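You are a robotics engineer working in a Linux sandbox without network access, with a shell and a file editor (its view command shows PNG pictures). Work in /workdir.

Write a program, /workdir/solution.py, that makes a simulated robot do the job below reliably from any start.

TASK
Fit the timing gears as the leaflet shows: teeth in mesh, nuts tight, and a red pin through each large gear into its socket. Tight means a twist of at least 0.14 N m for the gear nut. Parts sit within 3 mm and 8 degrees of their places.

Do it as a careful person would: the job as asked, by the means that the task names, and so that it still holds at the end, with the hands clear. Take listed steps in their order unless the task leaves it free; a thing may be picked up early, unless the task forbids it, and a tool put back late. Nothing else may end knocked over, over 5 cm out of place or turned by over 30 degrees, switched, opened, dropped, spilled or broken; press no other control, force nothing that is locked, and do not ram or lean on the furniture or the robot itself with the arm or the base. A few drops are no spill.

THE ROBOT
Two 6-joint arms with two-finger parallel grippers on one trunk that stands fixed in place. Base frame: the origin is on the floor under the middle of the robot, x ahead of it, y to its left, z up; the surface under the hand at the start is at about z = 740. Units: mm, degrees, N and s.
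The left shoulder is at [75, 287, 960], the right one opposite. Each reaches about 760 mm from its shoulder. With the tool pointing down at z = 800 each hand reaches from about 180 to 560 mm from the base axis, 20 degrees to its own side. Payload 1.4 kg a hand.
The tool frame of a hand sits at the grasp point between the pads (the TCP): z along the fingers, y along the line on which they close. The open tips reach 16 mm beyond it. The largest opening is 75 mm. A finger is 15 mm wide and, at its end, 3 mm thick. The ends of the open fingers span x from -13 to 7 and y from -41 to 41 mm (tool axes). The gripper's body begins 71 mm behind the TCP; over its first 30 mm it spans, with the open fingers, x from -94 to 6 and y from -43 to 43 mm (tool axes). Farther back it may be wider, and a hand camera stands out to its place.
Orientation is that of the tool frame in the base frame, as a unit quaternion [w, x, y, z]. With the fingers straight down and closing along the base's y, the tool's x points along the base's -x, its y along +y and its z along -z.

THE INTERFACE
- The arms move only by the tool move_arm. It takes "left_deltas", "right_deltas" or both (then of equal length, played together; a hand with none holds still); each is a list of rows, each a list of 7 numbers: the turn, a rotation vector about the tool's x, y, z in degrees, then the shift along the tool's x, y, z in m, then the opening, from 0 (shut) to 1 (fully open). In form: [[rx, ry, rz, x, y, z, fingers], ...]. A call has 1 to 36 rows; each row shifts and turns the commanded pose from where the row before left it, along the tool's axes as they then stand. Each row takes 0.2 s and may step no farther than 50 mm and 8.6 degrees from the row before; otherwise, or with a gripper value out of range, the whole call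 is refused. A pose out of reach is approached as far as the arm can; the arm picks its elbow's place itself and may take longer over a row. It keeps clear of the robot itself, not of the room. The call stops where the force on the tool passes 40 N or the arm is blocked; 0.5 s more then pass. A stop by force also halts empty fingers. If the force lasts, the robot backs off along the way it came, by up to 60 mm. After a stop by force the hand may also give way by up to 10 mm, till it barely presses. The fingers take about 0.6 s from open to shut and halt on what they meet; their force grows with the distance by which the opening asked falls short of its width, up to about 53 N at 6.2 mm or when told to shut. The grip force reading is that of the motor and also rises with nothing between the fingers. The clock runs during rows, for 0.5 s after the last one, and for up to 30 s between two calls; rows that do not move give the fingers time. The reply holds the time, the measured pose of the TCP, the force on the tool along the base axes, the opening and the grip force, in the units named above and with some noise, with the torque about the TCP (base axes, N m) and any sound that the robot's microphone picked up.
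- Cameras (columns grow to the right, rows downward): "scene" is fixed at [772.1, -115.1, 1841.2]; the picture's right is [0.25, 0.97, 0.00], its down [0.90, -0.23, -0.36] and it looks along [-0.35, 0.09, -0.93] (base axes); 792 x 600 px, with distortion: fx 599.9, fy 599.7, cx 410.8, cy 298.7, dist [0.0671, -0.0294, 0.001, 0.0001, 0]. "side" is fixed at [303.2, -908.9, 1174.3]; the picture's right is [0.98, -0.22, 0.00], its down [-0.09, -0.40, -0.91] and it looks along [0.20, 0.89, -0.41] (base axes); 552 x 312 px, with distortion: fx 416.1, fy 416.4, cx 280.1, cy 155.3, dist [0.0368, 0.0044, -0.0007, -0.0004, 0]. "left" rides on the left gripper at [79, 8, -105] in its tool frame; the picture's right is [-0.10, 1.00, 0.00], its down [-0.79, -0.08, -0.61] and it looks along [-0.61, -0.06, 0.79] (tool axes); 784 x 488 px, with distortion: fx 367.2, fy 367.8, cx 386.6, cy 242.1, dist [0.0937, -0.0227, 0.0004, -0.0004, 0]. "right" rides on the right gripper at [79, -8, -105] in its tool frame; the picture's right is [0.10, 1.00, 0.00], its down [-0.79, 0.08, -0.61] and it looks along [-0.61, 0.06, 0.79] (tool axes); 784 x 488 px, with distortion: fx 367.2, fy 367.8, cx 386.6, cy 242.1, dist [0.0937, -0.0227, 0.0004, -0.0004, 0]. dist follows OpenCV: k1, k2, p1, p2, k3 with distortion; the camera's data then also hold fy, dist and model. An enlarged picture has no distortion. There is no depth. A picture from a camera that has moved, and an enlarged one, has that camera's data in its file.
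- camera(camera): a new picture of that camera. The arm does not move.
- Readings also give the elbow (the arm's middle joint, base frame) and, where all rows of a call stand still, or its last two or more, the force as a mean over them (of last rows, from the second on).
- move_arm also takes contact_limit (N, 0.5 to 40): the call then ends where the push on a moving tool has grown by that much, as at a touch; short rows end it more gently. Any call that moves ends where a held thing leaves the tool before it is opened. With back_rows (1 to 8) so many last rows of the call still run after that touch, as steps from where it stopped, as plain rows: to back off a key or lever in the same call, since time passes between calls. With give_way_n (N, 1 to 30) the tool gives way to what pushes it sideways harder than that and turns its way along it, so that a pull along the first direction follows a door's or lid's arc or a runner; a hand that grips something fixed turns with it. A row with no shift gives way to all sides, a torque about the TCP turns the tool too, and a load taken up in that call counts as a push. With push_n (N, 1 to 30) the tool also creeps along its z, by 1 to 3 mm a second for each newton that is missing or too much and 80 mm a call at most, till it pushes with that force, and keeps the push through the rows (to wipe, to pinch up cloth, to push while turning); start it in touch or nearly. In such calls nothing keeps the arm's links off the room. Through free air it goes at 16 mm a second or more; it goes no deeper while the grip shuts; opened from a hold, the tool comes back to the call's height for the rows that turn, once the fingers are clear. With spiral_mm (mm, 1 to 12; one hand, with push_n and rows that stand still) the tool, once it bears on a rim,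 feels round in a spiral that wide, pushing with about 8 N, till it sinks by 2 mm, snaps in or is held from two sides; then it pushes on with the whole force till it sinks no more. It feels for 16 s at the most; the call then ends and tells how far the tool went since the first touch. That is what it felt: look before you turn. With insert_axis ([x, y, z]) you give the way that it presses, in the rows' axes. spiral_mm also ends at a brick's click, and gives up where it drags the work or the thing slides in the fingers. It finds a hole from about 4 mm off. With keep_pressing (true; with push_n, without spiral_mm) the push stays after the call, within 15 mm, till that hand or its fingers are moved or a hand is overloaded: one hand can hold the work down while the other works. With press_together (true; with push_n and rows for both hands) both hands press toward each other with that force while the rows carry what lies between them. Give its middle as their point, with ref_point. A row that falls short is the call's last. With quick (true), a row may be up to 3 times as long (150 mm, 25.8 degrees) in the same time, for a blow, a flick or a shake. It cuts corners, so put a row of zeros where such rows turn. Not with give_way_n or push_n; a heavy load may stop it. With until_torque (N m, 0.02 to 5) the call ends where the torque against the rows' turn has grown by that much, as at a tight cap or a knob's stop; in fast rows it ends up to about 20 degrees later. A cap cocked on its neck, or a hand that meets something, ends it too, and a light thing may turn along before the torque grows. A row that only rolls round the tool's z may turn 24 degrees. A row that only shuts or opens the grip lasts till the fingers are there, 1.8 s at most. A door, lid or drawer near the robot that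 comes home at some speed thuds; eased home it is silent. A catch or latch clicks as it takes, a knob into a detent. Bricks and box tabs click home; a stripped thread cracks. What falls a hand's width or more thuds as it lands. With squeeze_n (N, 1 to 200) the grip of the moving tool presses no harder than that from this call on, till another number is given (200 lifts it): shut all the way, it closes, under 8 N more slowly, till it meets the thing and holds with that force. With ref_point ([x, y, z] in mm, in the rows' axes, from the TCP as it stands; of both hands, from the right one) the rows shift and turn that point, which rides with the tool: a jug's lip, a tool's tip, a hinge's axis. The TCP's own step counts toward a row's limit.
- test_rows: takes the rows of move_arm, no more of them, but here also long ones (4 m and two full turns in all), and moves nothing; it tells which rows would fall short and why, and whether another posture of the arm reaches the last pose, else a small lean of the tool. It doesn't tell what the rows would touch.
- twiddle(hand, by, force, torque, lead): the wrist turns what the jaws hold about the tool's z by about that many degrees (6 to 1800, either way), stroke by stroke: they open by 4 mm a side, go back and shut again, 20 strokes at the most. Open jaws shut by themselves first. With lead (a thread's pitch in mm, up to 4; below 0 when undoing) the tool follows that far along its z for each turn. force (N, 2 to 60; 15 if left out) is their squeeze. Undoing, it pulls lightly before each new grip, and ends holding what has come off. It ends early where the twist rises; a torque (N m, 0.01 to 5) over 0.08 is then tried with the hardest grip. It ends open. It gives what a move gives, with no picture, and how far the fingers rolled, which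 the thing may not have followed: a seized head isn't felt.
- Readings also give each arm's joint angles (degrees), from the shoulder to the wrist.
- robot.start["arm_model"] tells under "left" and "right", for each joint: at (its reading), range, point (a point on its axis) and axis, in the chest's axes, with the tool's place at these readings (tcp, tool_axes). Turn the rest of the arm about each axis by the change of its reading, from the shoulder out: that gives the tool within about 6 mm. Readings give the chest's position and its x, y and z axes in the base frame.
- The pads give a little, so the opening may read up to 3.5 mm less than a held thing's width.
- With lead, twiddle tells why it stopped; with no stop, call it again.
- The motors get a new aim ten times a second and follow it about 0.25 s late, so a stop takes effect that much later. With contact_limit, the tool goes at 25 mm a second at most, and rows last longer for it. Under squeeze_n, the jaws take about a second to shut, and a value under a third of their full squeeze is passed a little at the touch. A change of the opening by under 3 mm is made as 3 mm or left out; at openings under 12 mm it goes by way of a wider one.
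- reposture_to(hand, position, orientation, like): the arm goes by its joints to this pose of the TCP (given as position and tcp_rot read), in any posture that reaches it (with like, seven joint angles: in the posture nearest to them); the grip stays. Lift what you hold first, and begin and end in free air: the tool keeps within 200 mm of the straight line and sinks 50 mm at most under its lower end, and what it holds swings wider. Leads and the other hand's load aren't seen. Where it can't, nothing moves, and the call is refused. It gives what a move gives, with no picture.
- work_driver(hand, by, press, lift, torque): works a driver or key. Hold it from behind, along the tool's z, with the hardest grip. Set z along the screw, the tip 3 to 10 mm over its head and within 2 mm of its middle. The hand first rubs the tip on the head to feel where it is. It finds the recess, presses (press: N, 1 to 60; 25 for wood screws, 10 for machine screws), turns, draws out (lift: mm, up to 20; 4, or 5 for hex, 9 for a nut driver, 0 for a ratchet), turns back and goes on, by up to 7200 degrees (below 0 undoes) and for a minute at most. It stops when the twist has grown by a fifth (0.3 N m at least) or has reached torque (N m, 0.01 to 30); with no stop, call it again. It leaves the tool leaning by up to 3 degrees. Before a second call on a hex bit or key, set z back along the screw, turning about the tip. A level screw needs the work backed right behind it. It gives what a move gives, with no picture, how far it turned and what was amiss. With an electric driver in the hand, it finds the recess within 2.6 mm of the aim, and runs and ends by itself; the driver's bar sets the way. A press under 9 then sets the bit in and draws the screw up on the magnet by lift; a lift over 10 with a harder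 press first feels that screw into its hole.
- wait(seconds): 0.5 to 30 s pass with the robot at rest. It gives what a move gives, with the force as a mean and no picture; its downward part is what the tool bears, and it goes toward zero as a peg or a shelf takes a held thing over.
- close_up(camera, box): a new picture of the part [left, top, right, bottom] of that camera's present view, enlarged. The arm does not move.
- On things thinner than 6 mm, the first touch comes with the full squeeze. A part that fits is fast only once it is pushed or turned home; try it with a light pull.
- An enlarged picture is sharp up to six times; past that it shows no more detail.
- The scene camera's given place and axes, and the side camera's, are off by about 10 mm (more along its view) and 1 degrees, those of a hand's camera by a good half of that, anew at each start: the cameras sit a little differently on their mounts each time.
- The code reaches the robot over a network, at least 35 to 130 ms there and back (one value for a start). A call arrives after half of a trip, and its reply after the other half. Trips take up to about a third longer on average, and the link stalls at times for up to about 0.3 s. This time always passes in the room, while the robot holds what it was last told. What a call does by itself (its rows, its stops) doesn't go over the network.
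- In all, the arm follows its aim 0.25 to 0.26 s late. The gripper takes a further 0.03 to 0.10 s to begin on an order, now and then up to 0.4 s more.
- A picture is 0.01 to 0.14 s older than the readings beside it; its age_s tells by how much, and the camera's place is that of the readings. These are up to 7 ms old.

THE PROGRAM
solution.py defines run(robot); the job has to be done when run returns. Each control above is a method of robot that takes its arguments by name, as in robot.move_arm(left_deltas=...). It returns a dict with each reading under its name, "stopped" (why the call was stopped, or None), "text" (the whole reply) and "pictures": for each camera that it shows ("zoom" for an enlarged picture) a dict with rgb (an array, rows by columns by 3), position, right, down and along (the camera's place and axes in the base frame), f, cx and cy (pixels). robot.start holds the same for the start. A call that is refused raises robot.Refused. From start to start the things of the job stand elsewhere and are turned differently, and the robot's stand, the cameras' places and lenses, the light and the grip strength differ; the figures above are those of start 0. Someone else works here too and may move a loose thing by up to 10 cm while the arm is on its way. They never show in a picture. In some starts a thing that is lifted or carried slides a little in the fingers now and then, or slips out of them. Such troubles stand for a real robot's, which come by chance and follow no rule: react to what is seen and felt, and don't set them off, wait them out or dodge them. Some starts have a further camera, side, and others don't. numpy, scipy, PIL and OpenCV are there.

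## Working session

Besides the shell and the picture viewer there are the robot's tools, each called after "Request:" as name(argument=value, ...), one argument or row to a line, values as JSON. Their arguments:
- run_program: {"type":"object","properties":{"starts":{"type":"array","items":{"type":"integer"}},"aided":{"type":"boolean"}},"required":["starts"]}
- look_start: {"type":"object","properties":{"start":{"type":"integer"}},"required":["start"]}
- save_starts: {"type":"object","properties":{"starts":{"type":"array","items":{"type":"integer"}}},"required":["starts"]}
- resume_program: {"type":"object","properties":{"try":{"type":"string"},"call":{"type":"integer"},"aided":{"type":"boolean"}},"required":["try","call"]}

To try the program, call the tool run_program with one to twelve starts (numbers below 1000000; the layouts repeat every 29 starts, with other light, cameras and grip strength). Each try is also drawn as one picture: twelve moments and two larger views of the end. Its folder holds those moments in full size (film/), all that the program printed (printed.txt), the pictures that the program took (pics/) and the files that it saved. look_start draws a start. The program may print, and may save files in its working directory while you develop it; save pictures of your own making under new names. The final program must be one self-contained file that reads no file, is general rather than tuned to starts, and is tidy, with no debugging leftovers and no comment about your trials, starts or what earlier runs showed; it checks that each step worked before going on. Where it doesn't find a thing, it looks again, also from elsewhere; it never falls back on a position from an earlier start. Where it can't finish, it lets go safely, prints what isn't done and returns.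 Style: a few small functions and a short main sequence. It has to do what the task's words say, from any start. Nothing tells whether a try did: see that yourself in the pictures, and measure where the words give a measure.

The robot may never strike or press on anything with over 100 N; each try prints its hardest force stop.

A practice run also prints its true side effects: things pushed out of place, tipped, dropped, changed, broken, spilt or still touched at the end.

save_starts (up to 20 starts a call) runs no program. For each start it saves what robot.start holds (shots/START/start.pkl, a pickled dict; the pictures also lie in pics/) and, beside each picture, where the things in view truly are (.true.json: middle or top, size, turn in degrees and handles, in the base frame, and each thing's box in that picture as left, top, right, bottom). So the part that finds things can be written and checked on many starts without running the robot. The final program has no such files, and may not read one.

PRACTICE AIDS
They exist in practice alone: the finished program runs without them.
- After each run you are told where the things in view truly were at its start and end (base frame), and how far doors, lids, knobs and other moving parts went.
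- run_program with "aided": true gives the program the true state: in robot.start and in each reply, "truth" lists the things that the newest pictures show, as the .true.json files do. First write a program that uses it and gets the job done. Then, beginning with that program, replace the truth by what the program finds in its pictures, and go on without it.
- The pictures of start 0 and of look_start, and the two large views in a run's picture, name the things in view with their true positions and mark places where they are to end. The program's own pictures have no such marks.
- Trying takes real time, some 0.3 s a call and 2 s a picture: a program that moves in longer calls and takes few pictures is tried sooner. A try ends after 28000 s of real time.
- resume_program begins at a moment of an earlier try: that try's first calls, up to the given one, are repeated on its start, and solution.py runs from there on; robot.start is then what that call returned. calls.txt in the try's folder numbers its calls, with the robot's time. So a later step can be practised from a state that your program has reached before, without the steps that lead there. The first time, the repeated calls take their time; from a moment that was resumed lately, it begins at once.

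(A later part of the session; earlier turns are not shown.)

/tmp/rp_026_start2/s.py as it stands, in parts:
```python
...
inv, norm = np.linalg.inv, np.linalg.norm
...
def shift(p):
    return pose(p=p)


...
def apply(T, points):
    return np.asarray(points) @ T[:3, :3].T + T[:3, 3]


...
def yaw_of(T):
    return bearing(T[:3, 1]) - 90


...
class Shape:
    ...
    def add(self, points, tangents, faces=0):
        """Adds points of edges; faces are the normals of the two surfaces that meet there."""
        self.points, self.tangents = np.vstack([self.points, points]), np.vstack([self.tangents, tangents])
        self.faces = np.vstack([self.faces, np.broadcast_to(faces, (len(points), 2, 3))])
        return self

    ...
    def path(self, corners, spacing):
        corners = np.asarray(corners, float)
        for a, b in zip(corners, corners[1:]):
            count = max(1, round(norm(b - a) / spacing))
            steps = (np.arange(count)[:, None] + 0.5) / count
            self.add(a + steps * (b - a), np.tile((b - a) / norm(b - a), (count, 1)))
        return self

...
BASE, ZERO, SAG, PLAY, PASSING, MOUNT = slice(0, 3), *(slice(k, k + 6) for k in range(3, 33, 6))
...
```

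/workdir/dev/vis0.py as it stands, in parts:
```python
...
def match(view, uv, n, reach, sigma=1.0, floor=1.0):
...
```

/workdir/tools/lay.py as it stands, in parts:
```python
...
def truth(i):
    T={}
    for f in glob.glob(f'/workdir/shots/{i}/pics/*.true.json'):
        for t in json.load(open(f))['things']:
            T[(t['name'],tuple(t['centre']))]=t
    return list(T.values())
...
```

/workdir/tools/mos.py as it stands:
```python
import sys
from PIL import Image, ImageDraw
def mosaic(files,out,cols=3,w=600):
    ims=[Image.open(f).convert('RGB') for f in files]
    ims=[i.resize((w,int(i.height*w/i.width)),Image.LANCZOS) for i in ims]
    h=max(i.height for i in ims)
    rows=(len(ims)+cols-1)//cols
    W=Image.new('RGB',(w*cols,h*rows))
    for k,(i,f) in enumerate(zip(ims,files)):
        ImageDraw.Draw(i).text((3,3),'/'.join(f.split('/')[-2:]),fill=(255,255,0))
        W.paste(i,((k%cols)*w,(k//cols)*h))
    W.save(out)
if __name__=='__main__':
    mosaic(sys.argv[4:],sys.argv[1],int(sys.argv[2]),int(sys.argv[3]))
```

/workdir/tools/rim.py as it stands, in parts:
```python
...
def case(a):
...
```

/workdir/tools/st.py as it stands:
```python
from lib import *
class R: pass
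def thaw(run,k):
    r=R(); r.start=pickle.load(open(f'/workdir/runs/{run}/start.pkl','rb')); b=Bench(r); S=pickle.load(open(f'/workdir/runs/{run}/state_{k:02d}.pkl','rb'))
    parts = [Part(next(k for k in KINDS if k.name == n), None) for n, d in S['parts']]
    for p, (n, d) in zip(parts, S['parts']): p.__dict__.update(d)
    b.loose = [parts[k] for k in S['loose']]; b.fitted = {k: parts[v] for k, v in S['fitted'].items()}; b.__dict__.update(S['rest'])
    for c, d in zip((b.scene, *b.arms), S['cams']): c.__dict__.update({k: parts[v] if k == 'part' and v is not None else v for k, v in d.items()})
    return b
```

Request:
run_program(
  starts=[1,2,4,6,7,10,17,20,22,23,24,28],
)

```text
start 1: the program ran to its end; ended at 2371 s after 1316 calls; force stops 0; side effects: none; picture: runs/029_start1/film.png
truly, at the start (base frame, mm): idler bush middle [390.0, 215.0, 752.0], turned 129.0 degrees; idler gear middle [546.0, 249.0, 752.0], turned -124.0 degrees; gear washer middle [515.0, -216.0, 754.0], turned -90.0 degrees; crank gear middle [376.0, 67.0, 752.0], turned -105.0 degrees; gear washer middle [515.0, -272.0, 754.0], turned -90.0 degrees; cam gear middle [673.0, 274.0, 752.0], turned -165.0 degrees; gear washer middle [515.0, -328.0, 754.0], turned -90.0 degrees; pump gear middle [759.0, -464.0, 752.0], turned 6.0 degrees; gear washer middle [515.0, -382.0, 754.0], turned -92.0 degrees; timing pin middle [400.0, -354.0, 766.0], turned 104.0 degrees; timing pin middle [386.0, -314.0, 766.0], turned -95.0 degrees; gear nut middle [585.0, -216.0, 746.0], turned 136.0 degrees; gear nut middle [704.0, -321.0, 746.0], turned 122.0 degrees; gear nut middle [378.0, -180.0, 746.0], turned -144.0 degrees; gear nut middle [422.0, -453.0, 746.0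], turned -163.0 degrees; timing case middle [525.0, 2.0, 771.0], turned -90.0 degrees
truly, at the end (base frame, mm): idler bush middle [531.0, -1.0, 770.0], turned 109.0 degrees; idler gear middle [531.0, -1.0, 770.0], turned -151.0 degrees; gear washer middle [557.0, 72.0, 784.0], turned -51.0 degrees; crank gear middle [475.0, 0.0, 770.0], turned -86.0 degrees; gear washer middle [531.0, -1.0, 784.0], turned -60.0 degrees; cam gear middle [557.0, 72.0, 770.0], turned 67.0 degrees; gear washer middle [557.0, -73.0, 784.0], turned -60.0 degrees; pump gear middle [557.0, -73.0, 770.0], turned -73.0 degrees; gear washer middle [474.0, -1.0, 784.0], turned -51.0 degrees; timing pin middle [565.0, -99.0, 774.0], turned -167.0 degrees; timing pin middle [568.0, 97.0, 774.0], turned -32.0 degrees; gear nut middle [557.0, 72.0, 793.0], turned 180.0 degrees; gear nut middle [557.0, -73.0, 793.0], turned 171.0 degrees; gear nut middle [531.0, 0.0, 793.0], turned -130.0 degrees; gear nut middle [475.0, -1.0, 793.0], turned -118.0 degrees
end 20 calls 1316 real 4083

start 2: the program ran to its end; ended at 2990 s after 2392 calls; force stops 0; side effects: none; picture: runs/029_start2/film.png
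truly, at the start (base frame, mm): idler bush middle [434.0, 249.0, 752.0], turned -17.0 degrees; idler gear middle [496.0, 170.0, 752.0], turned -13.0 degrees; gear washer middle [515.0, -316.0, 754.0], turned -90.0 degrees; crank gear middle [664.0, 114.0, 752.0], turned 150.0 degrees; gear washer middle [515.0, -372.0, 754.0], turned -90.0 degrees; cam gear middle [333.0, -166.0, 752.0], turned -116.0 degrees; gear washer middle [515.0, -428.0, 754.0], turned -90.0 degrees; pump gear middle [750.0, -401.0, 752.0], turned 20.0 degrees; gear washer middle [515.0, -484.0, 754.0], turned -90.0 degrees; timing pin middle [649.0, -565.0, 766.0], turned 54.0 degrees; timing pin middle [461.0, -315.0, 766.0], turned 168.0 degrees; gear nut middle [667.0, -63.0, 746.0], turned 50.0 degrees; gear nut middle [449.0, -461.0, 746.0], turned 138.0 degrees; gear nut middle [404.0, -338.0, 746.0], turned -120.0 degrees; gear nut middle [359.0, -321.0, 746.0], turned 100.0 degrees; timing case middle [525.0, -98.0, 771.0], turned -90.0 degrees
truly, at the end (base frame, mm): idler bush middle [529.0, -100.0, 770.0], turned -85.0 degrees; idler gear middle [529.0, -101.0, 770.0], turned -54.0 degrees; gear washer middle [556.0, -28.0, 784.0], turned -61.0 degrees; crank gear middle [473.0, -100.0, 770.0], turned 114.0 degrees; gear washer middle [528.0, -101.0, 784.0], turned -72.0 degrees; cam gear middle [555.0, -28.0, 770.0], turned 62.0 degrees; gear washer middle [554.0, -173.0, 784.0], turned -79.0 degrees; pump gear middle [555.0, -173.0, 770.0], turned -76.0 degrees; gear washer middle [473.0, -101.0, 784.0], turned -72.0 degrees; timing pin middle [649.0, -565.0, 766.0], turned 54.0 degrees; timing pin middle [461.0, -315.0, 766.0], turned 168.0 degrees; gear nut middle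 [658.0, -75.0, 749.0], turned -122.0 degrees; gear nut middle [555.0, -173.0, 793.0], turned 159.0 degrees; gear nut middle [555.0, -28.0, 793.0], turned -88.0 degrees; gear nut middle [529.0, -100.0, 793.0], turned 101.0 degrees
T3[227] the idler gear is not where it should be
T4[372] the large gear is not in the grip
T10[687] the nut is not where it should be
T16[1479] the nut is not to be found
T16[1663] the nut is not to be found
T16[1844] the nut is not to be found
T16[2027] the nut is not to be found
T16[2205] the nut is not to be found
T16[2391] the nut is not to be found
Stopped because the nut is not to be found. Not done: start nut crank, tighten nut crank, fit pin cam, fit pin pump.
end 17 calls 2392 real 4218

start 4: the program ran to its end; ended at 1124 s after 956 calls; force stops 0; side effects: none; picture: runs/029_start4/film.png
truly, at the start (base frame, mm): idler bush middle [387.0, 170.0, 752.0], turned 155.0 degrees; idler gear middle [638.0, 451.0, 752.0], turned -5.0 degrees; gear washer middle [565.0, -216.0, 754.0], turned -90.0 degrees; crank gear middle [697.0, 355.0, 752.0], turned -37.0 degrees; gear washer middle [565.0, -272.0, 754.0], turned -90.0 degrees; cam gear middle [422.0, 270.0, 752.0], turned 96.0 degrees; gear washer middle [565.0, -328.0, 754.0], turned -90.0 degrees; pump gear middle [671.0, -244.0, 752.0], turned -145.0 degrees; gear washer middle [565.0, -384.0, 754.0], turned -90.0 degrees; timing pin middle [485.0, -300.0, 766.0], turned -95.0 degrees; timing pin middle [420.0, -262.0, 766.0], turned 155.0 degrees; gear nut middle [762.0, -149.0, 746.0], turned 151.0 degrees; gear nut middle [400.0, 0.0, 746.0], turned -141.0 degrees; gear nut middle [413.0, -63.0, 746.0], turned 28.0 degrees; gear nut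 middle [721.0, -100.0, 746.0], turned 143.0 degrees; timing case middle [575.0, 2.0, 771.0], turned -90.0 degrees
truly, at the end (base frame, mm): idler bush middle [505.0, -149.0, 752.0], turned 151.0 degrees; idler gear middle [506.0, -149.0, 757.0], turned -27.0 degrees; gear washer middle [571.0, 63.0, 784.0], turned -58.0 degrees; crank gear middle [495.0, -15.0, 770.0], turned -55.0 degrees; gear washer middle [398.0, -394.0, 742.0], turned 47.0 degrees; cam gear middle [572.0, 63.0, 770.0], turned 68.0 degrees; gear washer middle [503.0, -153.0, 771.0], turned -1.0 degrees; pump gear middle [582.0, -81.0, 770.0], turned -71.0 degrees; gear washer middle [565.0, -384.0, 754.0], turned -90.0 degrees; timing pin middle [485.0, -300.0, 766.0], turned -95.0 degrees; timing pin middle [420.0, -262.0, 766.0], turned 155.0 degrees; gear nut middle [762.0, -149.0, 746.0], turned 151.0 degrees; gear nut middle [400.0, 0.0, 746.0], turned -141.0 degrees; gear nut middle [413.0, -63.0, 746.0], turned 28.0 degrees; gear nut middle [721.0, -100.0, 746.0], turned 143.0 degrees
T3[170] the idler gear is not where it should be
T3[280] the fingers don't get round the idler gear
T3[384] the idler gear doesn't go in
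T3[422] the idler gear is not where it should be
T7[749] the washer has shifted in the grip
T7[794] the fingers don't get round the washer
T7[862] the washer doesn't sit in its place
T7[886] the washer is not where it should be
T7[910] the washer is not where it should be
T7[947] the washer is not in the grip
Stopped because the washer is not in the grip. Not done: fit washer idler, fit washer pump, fit washer crank, start nut cam, tighten nut cam, start nut idler, tighten nut idler, start nut pump, tighten nut pump, start nut crank, tighten nut crank, fit pin cam, fit pin pump.
end 8 calls 956 real 1240

start 6: the program ran to its end; ended at 1826 s after 1123 calls; force stops 0; side effects: none; picture: runs/029_start6/film.png
truly, at the start (base frame, mm): idler bush middle [294.0, 290.0, 752.0], turned -163.0 degrees; idler gear middle [432.0, 426.0, 752.0], turned 41.0 degrees; gear washer middle [415.0, -166.0, 754.0], turned -90.0 degrees; crank gear middle [416.0, 259.0, 752.0], turned -129.0 degrees; gear washer middle [413.0, -217.0, 754.0], turned -90.0 degrees; cam gear middle [562.0, 266.0, 752.0], turned 70.0 degrees; gear washer middle [415.0, -278.0, 754.0], turned -90.0 degrees; pump gear middle [297.0, -299.0, 752.0], turned 93.0 degrees; gear washer middle [415.0, -334.0, 754.0], turned -90.0 degrees; timing pin middle [548.0, 48.0, 766.0], turned 7.0 degrees; timing pin middle [373.0, -220.0, 766.0], turned 135.0 degrees; gear nut middle [501.0, -408.0, 746.0], turned -171.0 degrees; gear nut middle [693.0, -271.0, 746.0], turned 70.0 degrees; gear nut middle [301.0, -401.0, 746.0], turned -61.0 degrees; gear nut middle [321.0, -125.0, 746.0], turned -41.0 degrees; timing case middle [425.0, 52.0, 771.0], turned -90.0 degrees
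truly, at the end (base frame, mm): idler bush middle [430.0, 50.0, 770.0], turned 180.0 degrees; idler gear middle [430.0, 51.0, 770.0], turned -29.0 degrees; gear washer middle [456.0, 121.0, 784.0], turned -92.0 degrees; crank gear middle [374.0, 50.0, 770.0], turned -133.0 degrees; gear washer middle [430.0, 49.0, 784.0], turned -39.0 degrees; cam gear middle [456.0, 122.0, 770.0], turned 67.0 degrees; gear washer middle [456.0, -22.0, 784.0], turned -50.0 degrees; pump gear middle [455.0, -23.0, 770.0], turned -72.0 degrees; gear washer middle [374.0, 50.0, 784.0], turned -42.0 degrees; timing pin middle [467.0, 147.0, 774.0], turned 77.0 degrees; timing pin middle [463.0, -49.0, 774.0], turned -145.0 degrees; gear nut middle [455.0, -23.0, 793.0], turned -117.0 degrees; gear nut middle [430.0, 50.0, 793.0], turned 170.0 degrees; gear nut middle [374.0, 50.0, 793.0], turned 12.0 degrees; gear nut middle [456.0, 122.0, 793.0], turned -6.0 degrees
end 20 calls 1123 real 2833

start 7: the program ran to its end; ended at 2790 s after 1934 calls; force stops 0; side effects: none; picture: runs/029_start7/film.png
truly, at the start (base frame, mm): idler bush middle [695.0, 452.0, 752.0], turned -98.0 degrees; idler gear middle [451.0, 300.0, 752.0], turned -58.0 degrees; gear washer middle [566.0, -161.0, 754.0], turned -95.0 degrees; crank gear middle [556.0, 278.0, 752.0], turned 43.0 degrees; gear washer middle [565.0, -222.0, 754.0], turned -90.0 degrees; cam gear middle [391.0, 105.0, 752.0], turned -28.0 degrees; gear washer middle [565.0, -278.0, 754.0], turned -90.0 degrees; pump gear middle [691.0, -208.0, 752.0], turned -108.0 degrees; gear washer middle [565.0, -334.0, 754.0], turned -90.0 degrees; timing pin middle [428.0, -137.0, 766.0], turned 151.0 degrees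; timing pin middle [732.0, -364.0, 766.0], turned 14.0 degrees; gear nut middle [483.0, -245.0, 746.0], turned 62.0 degrees; gear nut middle [473.0, -174.0, 746.0], turned -94.0 degrees; gear nut middle [424.0, -57.0, 746.0], turned 178.0 degrees; gear nut middle [459.0, -303.0, 746.0], turned -172.0 degrees; timing case middle [575.0, 52.0, 771.0], turned -90.0 degrees
truly, at the end (base frame, mm): idler bush middle [576.0, 48.0, 770.0], turned -162.0 degrees; idler gear middle [576.0, 48.0, 770.0], turned -72.0 degrees; gear washer middle [602.0, 120.0, 784.0], turned -66.0 degrees; crank gear middle [520.0, 48.0, 770.0], turned 40.0 degrees; gear washer middle [576.0, 48.0, 784.0], turned -60.0 degrees; cam gear middle [602.0, 120.0, 770.0], turned 66.0 degrees; gear washer middle [602.0, -24.0, 784.0], turned -60.0 degrees; pump gear middle [603.0, -24.0, 770.0], turned -73.0 degrees; gear washer middle [520.0, 47.0, 784.0], turned -50.0 degrees; timing pin middle [612.0, 145.0, 774.0], turned 160.0 degrees; timing pin middle [611.0, -50.0, 774.0], turned 93.0 degrees; gear nut middle [603.0, -24.0, 793.0], turned 47.0 degrees; gear nut middle [576.0, 48.0, 793.0], turned -22.0 degrees; gear nut middle [602.0, 120.0, 793.0], turned 179.0 degrees; gear nut middle [520.0, 47.0, 793.0], turned -120.0 degrees
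T1[88] the bush has shifted in the grip
T6[469] the washer is caught on something
T6[507] the washer is not in the grip
end 20 calls 1934 real 4708

start 10: the program ran to its end; ended at 2372 s after 1575 calls; force stops 1, the hardest at 41 N; side effects: none; picture: runs/029_start10/film.png
truly, at the start (base frame, mm): idler bush middle [362.0, 237.0, 752.0], turned -97.0 degrees; idler gear middle [648.0, 311.0, 752.0], turned -92.0 degrees; gear washer middle [515.0, -116.0, 754.0], turned -90.0 degrees; crank gear middle [497.0, 568.0, 752.0], turned -26.0 degrees; gear washer middle [515.0, -172.0, 754.0], turned -90.0 degrees; cam gear middle [421.0, 442.0, 752.0], turned 39.0 degrees; gear washer middle [515.0, -228.0, 754.0], turned -90.0 degrees; pump gear middle [760.0, -204.0, 752.0], turned -79.0 degrees; gear washer middle [515.0, -284.0, 754.0], turned -90.0 degrees; timing pin middle [515.0, -367.0, 766.0], turned 116.0 degrees; timing pin middle [571.0, -112.0, 766.0], turned -48.0 degrees; gear nut middle [685.0, -46.0, 746.0], turned 108.0 degrees; gear nut middle [613.0, -139.0, 746.0], turned 38.0 degrees; gear nut middle [357.0, -38.0, 746.0], turned -176.0 degrees; gear nut middle [647.0, -94.0, 746.0], turned 137.0 degrees; timing case middle [525.0, 102.0, 771.0], turned -90.0 degrees
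truly, at the end (base frame, mm): idler bush middle [529.0, 100.0, 770.0], turned -122.0 degrees; idler gear middle [530.0, 100.0, 770.0], turned -121.0 degrees; gear washer middle [556.0, 172.0, 784.0], turned -56.0 degrees; crank gear middle [473.0, 100.0, 770.0], turned -58.0 degrees; gear washer middle [529.0, 100.0, 784.0], turned -51.0 degrees; cam gear middle [555.0, 172.0, 770.0], turned 66.0 degrees; gear washer middle [555.0, 27.0, 784.0], turned -61.0 degrees; pump gear middle [555.0, 28.0, 770.0], turned -74.0 degrees; gear washer middle [474.0, 100.0, 784.0], turned -51.0 degrees; timing pin middle [563.0, 2.0, 774.0], turned -173.0 degrees; timing pin middle [566.0, 197.0, 774.0], turned 73.0 degrees; gear nut middle [556.0, 172.0, 793.0], turned 135.0 degrees; gear nut middle [473.0, 100.0, 793.0], turned 70.0 degrees; gear nut middle [529.0, 100.0, 793.0], turned -179.0 degrees; gear nut middle [556.0, 28.0, 793.0], turned 164.0 degrees
T3[227] the idler gear is not where it should be
end 20 calls 1575 real 3917

start 17: the program ran to its end; ended at 2294 s after 1327 calls; force stops 0; side effects: none; picture: runs/029_start17/film.png
truly, at the start (base frame, mm): idler bush middle [657.0, 220.0, 752.0], turned -126.0 degrees; idler gear middle [732.0, 403.0, 752.0], turned -155.0 degrees; gear washer middle [515.0, -216.0, 754.0], turned -90.0 degrees; crank gear middle [460.0, 197.0, 752.0], turned -165.0 degrees; gear washer middle [515.0, -272.0, 754.0], turned -90.0 degrees; cam gear middle [414.0, 314.0, 752.0], turned -175.0 degrees; gear washer middle [515.0, -328.0, 754.0], turned -90.0 degrees; pump gear middle [681.0, -239.0, 752.0], turned -89.0 degrees; gear washer middle [515.0, -384.0, 754.0], turned -90.0 degrees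; timing pin middle [589.0, -420.0, 766.0], turned -64.0 degrees; timing pin middle [495.0, -462.0, 766.0], turned 111.0 degrees; gear nut middle [340.0, -147.0, 746.0], turned -93.0 degrees; gear nut middle [437.0, -455.0, 746.0], turned -172.0 degrees; gear nut middle [427.0, -255.0, 746.0], turned -96.0 degrees; gear nut middle [708.0, -65.0, 746.0], turned -145.0 degrees
truly, at the end (base frame, mm): idler bush middle [531.0, 0.0, 770.0], turned -146.0 degrees; idler gear middle [531.0, 0.0, 770.0], turned 161.0 degrees; gear washer middle [557.0, 72.0, 784.0], turned -51.0 degrees; crank gear middle [475.0, -1.0, 770.0], turned -161.0 degrees; gear washer middle [531.0, -1.0, 784.0], turned -60.0 degrees; cam gear middle [557.0, 72.0, 770.0], turned 68.0 degrees; gear washer middle [557.0, -72.0, 784.0], turned -70.0 degrees; pump gear middle [558.0, -72.0, 770.0], turned -72.0 degrees; gear washer middle [475.0, -1.0, 784.0], turned -48.0 degrees; timing pin middle [567.0, 97.0, 774.0], turned -14.0 degrees; timing pin middle [566.0, -98.0, 774.0], turned -160.0 degrees; gear nut middle [531.0, 0.0, 793.0], turned -70.0 degrees; gear nut middle [475.0, -1.0, 793.0], turned -119.0 degrees; gear nut middle [558.0, -72.0, 793.0], turned -68.0 degrees; gear nut middle [557.0, 72.0, 793.0], turned -126.0 degrees
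end 20 calls 1327 real 3766

start 20: the program ran to its end; ended at 1862 s after 1164 calls; force stops 0; side effects: none; picture: runs/029_start20/film.png
truly, at the start (base frame, mm): idler bush middle [631.0, -13.0, 752.0], turned -145.0 degrees; idler gear middle [450.0, 320.0, 752.0], turned 137.0 degrees; gear washer middle [465.0, -316.0, 754.0], turned -90.0 degrees; crank gear middle [311.0, 98.0, 752.0], turned 55.0 degrees; gear washer middle [465.0, -372.0, 754.0], turned -90.0 degrees; cam gear middle [531.0, 145.0, 752.0], turned -48.0 degrees; gear washer middle [467.0, -416.0, 753.0], turned -85.0 degrees; pump gear middle [618.0, -318.0, 752.0], turned -88.0 degrees; gear washer middle [465.0, -484.0, 754.0], turned -90.0 degrees; timing pin middle [520.0, -512.0, 766.0], turned 64.0 degrees; timing pin middle [378.0, -352.0, 766.0], turned 54.0 degrees; gear nut middle [510.0, -302.0, 746.0], turned 95.0 degrees; gear nut middle [640.0, -170.0, 746.0], turned 108.0 degrees; gear nut middle [399.0, -605.0, 746.0], turned 115.0 degrees; gear nut middle [650.0, -416.0, 746.0], turned 136.0 degrees; timing case middle [475.0, -98.0, 771.0], turned -90.0 degrees
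truly, at the end (base frame, mm): idler bush middle [479.0, -100.0, 770.0], turned -165.0 degrees; idler gear middle [479.0, -100.0, 770.0], turned 80.0 degrees; gear washer middle [505.0, -28.0, 784.0], turned -63.0 degrees; crank gear middle [423.0, -100.0, 770.0], turned 22.0 degrees; gear washer middle [478.0, -101.0, 784.0], turned 2.0 degrees; cam gear middle [506.0, -28.0, 770.0], turned 66.0 degrees; gear washer middle [505.0, -173.0, 784.0], turned -136.0 degrees; pump gear middle [504.0, -173.0, 770.0], turned -71.0 degrees; gear washer middle [423.0, -101.0, 784.0], turned 3.0 degrees; timing pin middle [513.0, -198.0, 774.0], turned 36.0 degrees; timing pin middle [517.0, -4.0, 774.0], turned 104.0 degrees; gear nut middle [479.0, -100.0, 793.0], turned 100.0 degrees; gear nut middle [505.0, -28.0, 793.0], turned 108.0 degrees; gear nut middle [423.0, -100.0, 793.0], turned 168.0 degrees; gear nut middle [505.0, -173.0, 793.0], turned 151.0 degrees
end 20 calls 1164 real 3127

start 22: the program ran to its end; ended at 2096 s after 1271 calls; force stops 0; side effects: none; picture: runs/029_start22/film.png
truly, at the start (base frame, mm): idler bush middle [538.0, 197.0, 752.0], turned -139.0 degrees; idler gear middle [408.0, 477.0, 752.0], turned -7.0 degrees; gear washer middle [465.0, -216.0, 754.0], turned -90.0 degrees; crank gear middle [338.0, 213.0, 752.0], turned -84.0 degrees; gear washer middle [465.0, -272.0, 754.0], turned -90.0 degrees; cam gear middle [443.0, 287.0, 752.0], turned -90.0 degrees; gear washer middle [465.0, -328.0, 754.0], turned -90.0 degrees; pump gear middle [531.0, -516.0, 752.0], turned -56.0 degrees; gear washer middle [466.0, -382.0, 754.0], turned -90.0 degrees; timing pin middle [361.0, -395.0, 766.0],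 turned 45.0 degrees; timing pin middle [643.0, -486.0, 766.0], turned 18.0 degrees; gear nut middle [627.0, -192.0, 746.0], turned -173.0 degrees; gear nut middle [291.0, -38.0, 746.0], turned 112.0 degrees; gear nut middle [770.0, -282.0, 746.0], turned -24.0 degrees; gear nut middle [286.0, -463.0, 746.0], turned -101.0 degrees; timing case middle [475.0, 2.0, 771.0], turned -90.0 degrees
truly, at the end (base frame, mm): idler bush middle [479.0, 0.0, 770.0], turned -161.0 degrees; idler gear middle [480.0, -1.0, 770.0], turned -61.0 degrees; gear washer middle [505.0, 72.0, 784.0], turned -50.0 degrees; crank gear middle [423.0, 0.0, 770.0], turned -80.0 degrees; gear washer middle [479.0, -1.0, 784.0], turned -51.0 degrees; cam gear middle [506.0, 72.0, 770.0], turned 67.0 degrees; gear washer middle [505.0, -73.0, 784.0], turned -60.0 degrees; pump gear middle [505.0, -73.0, 770.0], turned -72.0 degrees; gear washer middle [423.0, -1.0, 784.0], turned -50.0 degrees; timing pin middle [516.0, 96.0, 774.0], turned 115.0 degrees; timing pin middle [513.0, -99.0, 774.0], turned 117.0 degrees; gear nut middle [479.0, 0.0, 793.0], turned -175.0 degrees; gear nut middle [506.0, 72.0, 793.0], turned 113.0 degrees; gear nut middle [505.0, -73.0, 793.0], turned -7.0 degrees; gear nut middle [423.0, 0.0, 793.0], turned -1.0 degrees
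T3[194] the idler gear is not in the grip
end 20 calls 1271 real 3392

start 23: the program ran to its end; ended at 2979 s after 2295 calls; force stops 0; side effects: none; picture: runs/029_start23/film.png
truly, at the start (base frame, mm): idler bush middle [454.0, 162.0, 752.0], turned 113.0 degrees; idler gear middle [708.0, 397.0, 752.0], turned -18.0 degrees; gear washer middle [515.0, -266.0, 754.0], turned -90.0 degrees; crank gear middle [456.0, 241.0, 752.0], turned 45.0 degrees; gear washer middle [515.0, -322.0, 754.0], turned -90.0 degrees; cam gear middle [655.0, 179.0, 752.0], turned 154.0 degrees; gear washer middle [515.0, -378.0, 754.0], turned -90.0 degrees; pump gear middle [611.0, -282.0, 752.0], turned -99.0 degrees; gear washer middle [515.0, -434.0, 754.0], turned -90.0 degrees; timing pin middle [333.0, -231.0, 766.0], turned -149.0 degrees; timing pin middle [639.0, -343.0, 747.0], turned -10.0 degrees; gear nut middle [614.0, -555.0, 746.0], turned -74.0 degrees; gear nut middle [463.0, -267.0, 746.0], turned 117.0 degrees; gear nut middle [519.0, -526.0, 746.0], turned 37.0 degrees; gear nut middle [391.0, -181.0, 746.0], turned 61.0 degrees; timing case middle [525.0, -48.0, 771.0], turned -90.0 degrees
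truly, at the end (base frame, mm): idler bush middle [530.0, -50.0, 770.0], turned 88.0 degrees; idler gear middle [530.0, -51.0, 770.0], turned -102.0 degrees; gear washer middle [557.0, 22.0, 784.0], turned -60.0 degrees; crank gear middle [474.0, -51.0, 770.0], turned 14.0 degrees; gear washer middle [530.0, -51.0, 784.0], turned -61.0 degrees; cam gear middle [556.0, 22.0, 770.0], turned 66.0 degrees; gear washer middle [556.0, -123.0, 784.0], turned -70.0 degrees; pump gear middle [556.0, -123.0, 770.0], turned -77.0 degrees; gear washer middle [474.0, -51.0, 784.0], turned -57.0 degrees; timing pin middle [333.0, -231.0, 766.0], turned -149.0 degrees; timing pin middle [638.0, -345.0, 747.0], turned -8.0 degrees; gear nut middle [557.0, -123.0, 793.0], turned -16.0 degrees; gear nut middle [447.0, -253.0, 746.0], turned 136.0 degrees; gear nut middle [530.0, -51.0, 793.0], turned 113.0 degrees; gear nut middle [556.0, 22.0, 793.0], turned 47.0 degrees
T3[192] the idler gear is not where it should be
T5[406] the crank gear is not in the grip
T12[941] the nut is not in the grip
T16[1441] the nut is not to be found
T16[1613] the nut is not to be found
T16[1788] the nut is not to be found
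T16[1956] the nut is not to be found
T16[2123] the nut is not to be found
T16[2294] the nut is not to be found
Stopped because the nut is not to be found. Not done: start nut crank, tighten nut crank, fit pin cam, fit pin pump.
end 17 calls 2295 real 4337

start 24: the program ran to its end; ended at 2682 s after 1863 calls; force stops 0; side effects: none; picture: runs/029_start24/film.png
truly, at the start (base frame, mm): idler bush middle [569.0, 364.0, 752.0], turned 34.0 degrees; idler gear middle [506.0, 229.0, 752.0], turned 81.0 degrees; gear washer middle [565.0, -266.0, 754.0], turned -90.0 degrees; crank gear middle [421.0, 30.0, 752.0], turned -173.0 degrees; gear washer middle [565.0, -322.0, 754.0], turned -90.0 degrees; cam gear middle [680.0, 225.0, 752.0], turned -150.0 degrees; gear washer middle [565.0, -378.0, 754.0], turned -90.0 degrees; pump gear middle [693.0, -295.0, 752.0], turned -38.0 degrees; gear washer middle [565.0, -434.0, 754.0], turned -90.0 degrees; timing pin middle [432.0, -475.0, 766.0], turned -59.0 degrees; timing pin middle [481.0, -218.0, 766.0], turned 104.0 degrees; gear nut middle [408.0, -91.0, 746.0], turned 141.0 degrees; gear nut middle [460.0, -336.0, 746.0], turned 95.0 degrees; gear nut middle [714.0, -154.0, 746.0], turned -134.0 degrees; gear nut middle [521.0, -244.0, 746.0], turned -171.0 degrees; timing case middle [575.0, -48.0, 771.0], turned -90.0 degrees
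truly, at the end (base frame, mm): idler bush middle [578.0, -50.0, 770.0], turned 12.0 degrees; idler gear middle [578.0, -50.0, 770.0], turned 50.0 degrees; gear washer middle [604.0, 22.0, 784.0], turned -58.0 degrees; crank gear middle [522.0, -51.0, 770.0], turned 151.0 degrees; gear washer middle [578.0, -50.0, 784.0], turned -69.0 degrees; cam gear middle [604.0, 22.0, 770.0], turned 67.0 degrees; gear washer middle [606.0, -122.0, 784.0], turned -69.0 degrees; pump gear middle [605.0, -122.0, 770.0], turned -72.0 degrees; gear washer middle [523.0, -50.0, 784.0], turned -61.0 degrees; timing pin middle [613.0, -148.0, 774.0], turned 10.0 degrees; timing pin middle [615.0, 47.0, 774.0], turned 153.0 degrees; gear nut middle [579.0, -50.0, 793.0], turned 98.0 degrees; gear nut middle [523.0, -51.0, 793.0], turned 114.0 degrees; gear nut middle [604.0, 22.0, 793.0], turned -137.0 degrees; gear nut middle [605.0, -122.0, 793.0], turned -139.0 degrees
T3[267] the idler gear doesn't go in
T4[406] the large gear is not where it should be
T10[703] the nut has shifted in the grip
end 20 calls 1863 real 4586

start 28: the program ran to its end; ended at 951 s after 1054 calls; force stops 0; side effects: none; picture: runs/029_start28/film.png
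truly, at the start (base frame, mm): idler bush middle [746.0, 396.0, 752.0], turned -102.0 degrees; idler gear middle [544.0, 455.0, 752.0], turned -55.0 degrees; gear washer middle [515.0, -166.0, 754.0], turned -90.0 degrees; crank gear middle [359.0, 178.0, 752.0], turned -164.0 degrees; gear washer middle [515.0, -222.0, 754.0], turned -90.0 degrees; cam gear middle [616.0, 281.0, 752.0], turned 157.0 degrees; gear washer middle [515.0, -278.0, 754.0], turned -90.0 degrees; pump gear middle [602.0, -177.0, 752.0], turned 14.0 degrees; gear washer middle [515.0, -334.0, 754.0], turned -90.0 degrees; timing pin middle [615.0, -442.0, 766.0], turned 98.0 degrees; timing pin middle [345.0, -211.0, 766.0], turned 78.0 degrees; gear nut middle [401.0, -417.0, 746.0], turned 168.0 degrees; gear nut middle [414.0, -313.0, 746.0], turned -14.0 degrees; gear nut middle [711.0, -151.0, 746.0], turned -18.0 degrees; gear nut middle [369.0, -143.0, 746.0], turned -1.0 degrees; timing case middle [525.0, 52.0, 771.0], turned -90.0 degrees
truly, at the end (base frame, mm): idler bush middle [721.0, 392.0, 752.0], turned -98.0 degrees; idler gear middle [544.0, 455.0, 752.0], turned -55.0 degrees; gear washer middle [515.0, -166.0, 754.0], turned -90.0 degrees; crank gear middle [359.0, 178.0, 752.0], turned -164.0 degrees; gear washer middle [515.0, -222.0, 754.0], turned -90.0 degrees; cam gear middle [616.0, 281.0, 752.0], turned 157.0 degrees; gear washer middle [515.0, -278.0, 754.0], turned -90.0 degrees; pump gear middle [602.0, -177.0, 752.0], turned 14.0 degrees; gear washer middle [515.0, -334.0, 754.0], turned -90.0 degrees; timing pin middle [615.0, -442.0, 766.0], turned 98.0 degrees; timing pin middle [345.0, -211.0, 766.0], turned 78.0 degrees; gear nut middle [401.0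, -417.0, 746.0], turned 168.0 degrees; gear nut middle [414.0, -313.0, 746.0], turned -14.0 degrees; gear nut middle [711.0, -151.0, 746.0], turned -18.0 degrees; gear nut middle [369.0, -143.0, 746.0], turned -1.0 degrees
T1[84] the bush is not where it should be
T1[285] the bush is not to be found
T1[474] the bush is not to be found
T1[669] the bush is not to be found
T1[861] the bush is not to be found
T1[1053] the bush is not to be found
Stopped because the bush is not to be found. Not done: fit bush, fit gear cam, fit gear idler, fit gear pump, fit gear crank, fit washer cam, fit washer idler, fit washer pump, fit washer crank, start nut cam, tighten nut cam, start nut idler, tighten nut idler, start nut pump, tighten nut pump, start nut crank, tighten nut crank, fit pin cam, fit pin pump.
end 2 calls 1054 real 1019
```

```bash
cd /workdir/runs; cat > ../tools/lg.sh <<'E'
#!/bin/bash
awk -F'[][ ]' -v a=$2 -v b=$3 '$2>=a && $2<=b' /workdir/runs/$1/log.txt | cut -c1-${4:-170}
E
chmod +x ../tools/lg.sh; ../tools/lg.sh 029_start28 27 100 | grep -v "inspect scene" | head -50; grep -n -A12 "> draw_near" 029_start2/log.txt | cut -c1-170 | head -40
```

```text
[29 t22]   held 0.84 moved [-0. -0.  0. -0. -0. -0.]
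[31 t24]   held 0.88 moved [-0.03 -0.01 -0.   -0.   -0.   -0.  ]
[34 t32]   case left 0.86 innov [-4.08 -4.98  8.95]
[38 t39]   case left 0.80 innov [-0.21  1.16  1.63]
[41 t44]   case left 0.82 innov [0.46 1.71 0.11]
[44 t48]   case left 0.82 innov [-0.14  0.15  0.28]
[44 t48]  calibrate left base [-31.55   3.85   0.2 ] zero [-2.27  0.79 -1.19 -4.88 -3.18  2.92] mount [ 4.26 -3.16 -8.38  0.25 -0.59 -0.31]
[44 t48]  > calibrate  right
[47 t50]   held 0.96 moved [-0.  0.  0.  0. -0. -0.]
[49 t52]   held 0.96 moved [-0.01 -0.01 -0.   -0.   -0.   -0.  ]
[55 t70]   case right 0.79 innov [ 1.59 -1.3   1.76]
[59 t77]   case right 0.84 innov [-2.4  -0.06 -1.32]
[62 t82]   case right 0.76 innov [-0.05 -2.47 -2.22]
[66 t87]   case right 0.79 innov [ 1.09 -1.2   0.66]
[66 t87]  calibrate right base [ 8.87 -3.71  0.11] zero [ 0.16  0.11 -0.07  0.79 -0.06  4.86] mount [-1.06 -0.8  -3.2   0.38 -0.05  0.33]
[66 t87]  ===== 1 fit_bush real 87 cpu 9
[66 t87]  > bring  bush 
[66 t87]   plan_move left pick (729.7 401.4 27.0 y10.0 t121.0) goal (532.3 354.6 0.0 y0.0 t0.0) tool (520.1 352.4 27.0 y10.0 t121.0) direct False
[71 t107]   inspect left bush@(744.7 412.4 -0.0 y0.0 t0.1) 0.86
[71 t107]   plan_drawing (left (-12.7 2.1 35.2 y69.6 t118.0) )[-54.27  -8.91   0.  ]
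[71 t107]   > draw_near  bush@(744.7 412.4 -0.0 y0.0 t0.1) left (-12.7 2.1 35.2 y69.6 t118.0) 
[75 t112]    inspect left bush@(740.0 412.4 -0.1 y0.0 t0.1) 0.83
[78 t115]    inspect left bush@(739.0 411.5 -0.1 y0.0 t0.1) 0.71
[84 t125]    poor fit 0.17 (684.7 402.6 -0.1 y0.0 t0.1)
[84 t125]    poor fit 0.13 (684.7 402.6 -0.1 y0.0 t0.1)
[84 t125]    TROUBLE in inspect the bush is not where it should be
[84 t125]  FAILED the bush is not where it should be
[84 t125]  > free_hands 
[87 t135]  > search 
[87 t135]   > survey 
[94 t135]    poor fit 0.06 (684.7 402.6 -0.1 y0.0 t0.1)
[94 t135]    TROUBLE in inspect the bush is not where it should be
437:[675 t839]   > draw_near  nut@(672.8 -66.9 -0.0 y20.5 t0.0) right (-6.1 -6.8 27.4 y-48.7 t136.0) 
438-[679 t845]    inspect right nut@(672.8 -65.7 0.0 y19.8 t0.0) 0.77
439-[682 t848]    inspect right nut@(672.7 -65.6 0.0 y19.8 t0.0) 0.87
440-[687 t857]    poor fit 0.05 (641.8 -111.1 0.0 y19.8 t0.0)
441-[687 t857]    poor fit 0.19 (641.8 -111.1 0.0 y19.8 t0.0)
442-[687 t857]    TROUBLE in inspect the nut is not where it should be
443-[687 t857]  FAILED the nut is not where it should be
444-[687 t857]  > free_hands 
445-[691 t868]  > search 
446-[691 t868]   > survey 
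447-[692 t868]    inspect scene pin@(469.1 -319.4 0.0 y0.0 t0.0) 0.90
448-[693 t868]    inspect scene pin@(657.1 -568.2 -0.0 y0.0 t0.0) 0.77
449-[694 t868]    inspect scene nut@(457.6 -465.3 -0.0 y50.4 t0.0) 0.78
```

```bash
cd /workdir/tools; cat > t.py <<'E'
from st import *
import re
rows=[]
for run in sorted(glob.glob('/workdir/runs/029_*')):
    name=os.path.basename(run); i=int(name.split('start')[1]); b=thaw(name,1); T=truth(i)
    c=next((np.array(t['centre'][:2]) for t in T if 'case' in t['name']),None)
    if c is None: continue
    true_case=shift([c[0]+4.9,c[1]-1.9,0]); W=b.case@inv(true_case)
    seen=set()
    for line in open(run+'/log.txt'):
        m=re.match(r'\[(\d+) t\d+\]\s+inspect (left|right) ([a-z ]+)@\(([-\d.]+) ([-\d.]+) ([-\d.]+) ',line)
        if not m or 'case:' in line: continue
        p=np.array([float(m[4]),float(m[5])]); k=min(range(len(T)),key=lambda k:norm(np.array(T[k]['centre'][:2])-p)); t=apply(W,[*T[k]['centre'][:2],0])[:2]
        if norm(t-p)>30 or k in seen: continue
        seen.add(k); a=b.arms[m[2]=='right']; root=apply(W,a.root)[:2]; base=a.root[:2]+a.x[:2]-root
        u0=(b.case[:2,3]-root)/norm(b.case[:2,3]-root); u=(t-root)/norm(t-root)
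        rows.append((i,m[2]=='right',*(p-t),*((base@u0)*(u0-u)),base@u0,np.cross(u0,base),*a.x[ZERO],yaw_of(b.case)))
A=np.array(rows); r=A[:,2:4].ravel(); f=A[:,4:6].ravel(); k=f@r/(f@f)
print('slope',k,'rms',r.std(),(r-k*f).std(),len(A))
for i in np.unique(A[:,0]):
    for s in (0,1):
        B=A[(A[:,0]==i)&(A[:,1]==s)]
        if len(B): print(i,s,B[0,6:],'rms %.1f %.1f'%(np.sqrt((B[:,2:4]**2).mean()),np.sqrt(((B[:,2:4]-B[:,4:6])**2).mean())))
E
python3 t.py 2>&1 | grep -v Deprec
```

```text
  rows.append((i,m[2]=='right',*(p-t),*((base@u0)*(u0-u)),base@u0,np.cross(u0,base),*a.x[ZERO],yaw_of(b.case)))
slope -0.11666441614422841 rms 3.430209528980783 3.420068372492363 140
1.0 0 [ 1.92 -2.04  0.09  0.68 -0.11  0.51  1.7  -1.78 -0.04] rms 2.7 3.2
1.0 1 [ 5.42 -1.57  0.31  1.11 -0.79  2.3   1.77 -2.64 -0.04] rms 3.6 5.8
2.0 0 [-0.74 -3.1  -0.46  0.59 -0.43  0.14  0.09 -3.45  0.24] rms 1.1 1.0
2.0 1 [-9.5   5.53  0.62 -0.48 -0.09 -2.4   2.19  2.26  0.24] rms 1.9 2.2
4.0 0 [-8.05 -3.88  1.22  0.33 -0.03 -2.24  0.64  0.52 -1.13] rms 2.6 1.1
4.0 1 [-2.6   0.31 -0.32 -0.01 -0.31 -0.64  2.24  0.79 -1.13] rms 5.3 4.7
6.0 0 [ 3.2   1.44 -0.09  0.63 -0.11  0.98  1.53 -1.03  0.33] rms 3.1 4.2
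6.0 1 [ 6.84 -5.17 -0.4   1.22 -0.13  2.81 -0.28 -1.8   0.33] rms 6.1 9.0
7.0 0 [10.16 10.01  1.29  2.01 -0.85  3.77  0.07 -0.9  -1.15] rms 3.6 6.0
7.0 1 [ 4.39 -4.95 -1.25  0.43 -0.01  1.83 -0.32 -0.58 -1.15] rms 1.9 3.2
10.0 0 [-9.37 -4.6  -0.79  0.18 -0.48 -1.74 -0.08  2.07  0.29] rms 2.2 2.0
10.0 1 [-7.74 10.2   0.63 -1.27  0.51 -3.1   1.92 -0.35  0.29] rms 1.3 2.3
20.0 0 [ 0.73 -3.54 -0.4   0.57 -0.01  0.06  0.43 -3.27 -0.24] rms 2.3 2.6
20.0 1 [-0.4  -4.45 -0.23 -0.05 -0.24  1.06  0.3   6.82 -0.24] rms 2.1 1.9
22.0 0 [-1.26 -3.61 -0.03 -0.01 -1.23  0.92  1.04  0.71 -0.55] rms 9.4 9.5
22.0 1 [ 6.44 -4.54 -1.26  0.53  0.06  1.84 -1.37 -3.38 -0.55] rms 2.4 5.8
23.0 0 [ 2.12  0.64 -0.01  0.7  -0.18  1.4   0.06  1.84 -0.67] rms 2.1 2.7
23.0 1 [-1.54  5.19 -0.79  0.02 -0.26 -0.23  1.12 -0.62 -0.67] rms 4.2 3.9
24.0 0 [ 3.57  0.46  0.98  0.82 -0.15  1.    1.56 -0.33 -0.83] rms 2.7 4.1
24.0 1 [-6.43  6.8  -0.48  0.1  -0.43 -1.54  2.03 -0.69 -0.83] rms 1.5 1.4
28.0 0 [-29.38  -7.95  -2.27   0.79  -1.19  -4.88  -3.18   2.92   0.95] rms 5.5 7.4
```

```bash
cd /workdir/runs; grep -A5 "> draw_near" 029_start*/log.txt | cut -c5-150 | grep -v "start28\|start2/"; python3 ../tools/mos.py /workdir/pics/a.png 3 620 029_start28/ov/0078_1.jpg 029_start28/ov/0084_1.jpg 029_start2/ov/0682_1.jpg 029_start2/ov/0687_1.jpg 029_start23/ov/094[0-1]_1.jpg
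```

```text
start10/log.txt:[347 t386]   > draw_near  large gear@(756.3 -194.9 -0.1 y-78.6 t0.1) right (-12.6 2.3 35.2 y68.9 t118.0) 
start10/log.txt-[354 t406]    inspect right large gear@(756.9 -197.6 -0.1 y-79.3 t0.1) 0.92
start10/log.txt-[357 t409]    inspect right large gear@(756.8 -195.8 -0.1 y-79.2 t0.1) 0.90
start10/log.txt-[364 t420]    inspect right large gear@(746.5 -197.5 -0.1 y-80.7 t0.2) 0.90
start10/log.txt-[364 t420]   plan_move right pick (734.3 -195.1 27.0 y-10.7 t121.0) goal (380.3 192.3 0.0 y-45.0 t0.0) tool (369.1 187.0 27.1 y25.
start10/log.txt-[369 t429]   inspect right large gear@(748.1 -198.3 -0.1 y-80.6 t0.2) 0.89

start17/log.txt:[514 t631]   > draw_near  nut@(708.0 -68.8 0.0 y4.1 t0.0) right (-7.6 -7.1 26.5 y-47.7 t130.0) 
start17/log.txt-[518 t639]    inspect right nut@(708.7 -68.4 -0.0 y5.0 t0.0) 0.83
start17/log.txt-[523 t644]    inspect right nut@(708.4 -68.6 -0.0 y5.0 t0.0) 0.82
start17/log.txt-[528 t653]    inspect right nut@(665.3 -84.8 -0.0 y5.4 t0.0) 0.83
start17/log.txt-[528 t653]   plan_move right pick (656.1 -87.3 19.0 y15.4 t136.0) goal (433.8 96.8 0.0 y45.0 t0.0) tool (428.2 88.9 19.1 y55.0 t13
start17/log.txt-[532 t660]   inspect right nut@(665.1 -84.9 -0.0 y5.4 t0.0) 0.95
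```

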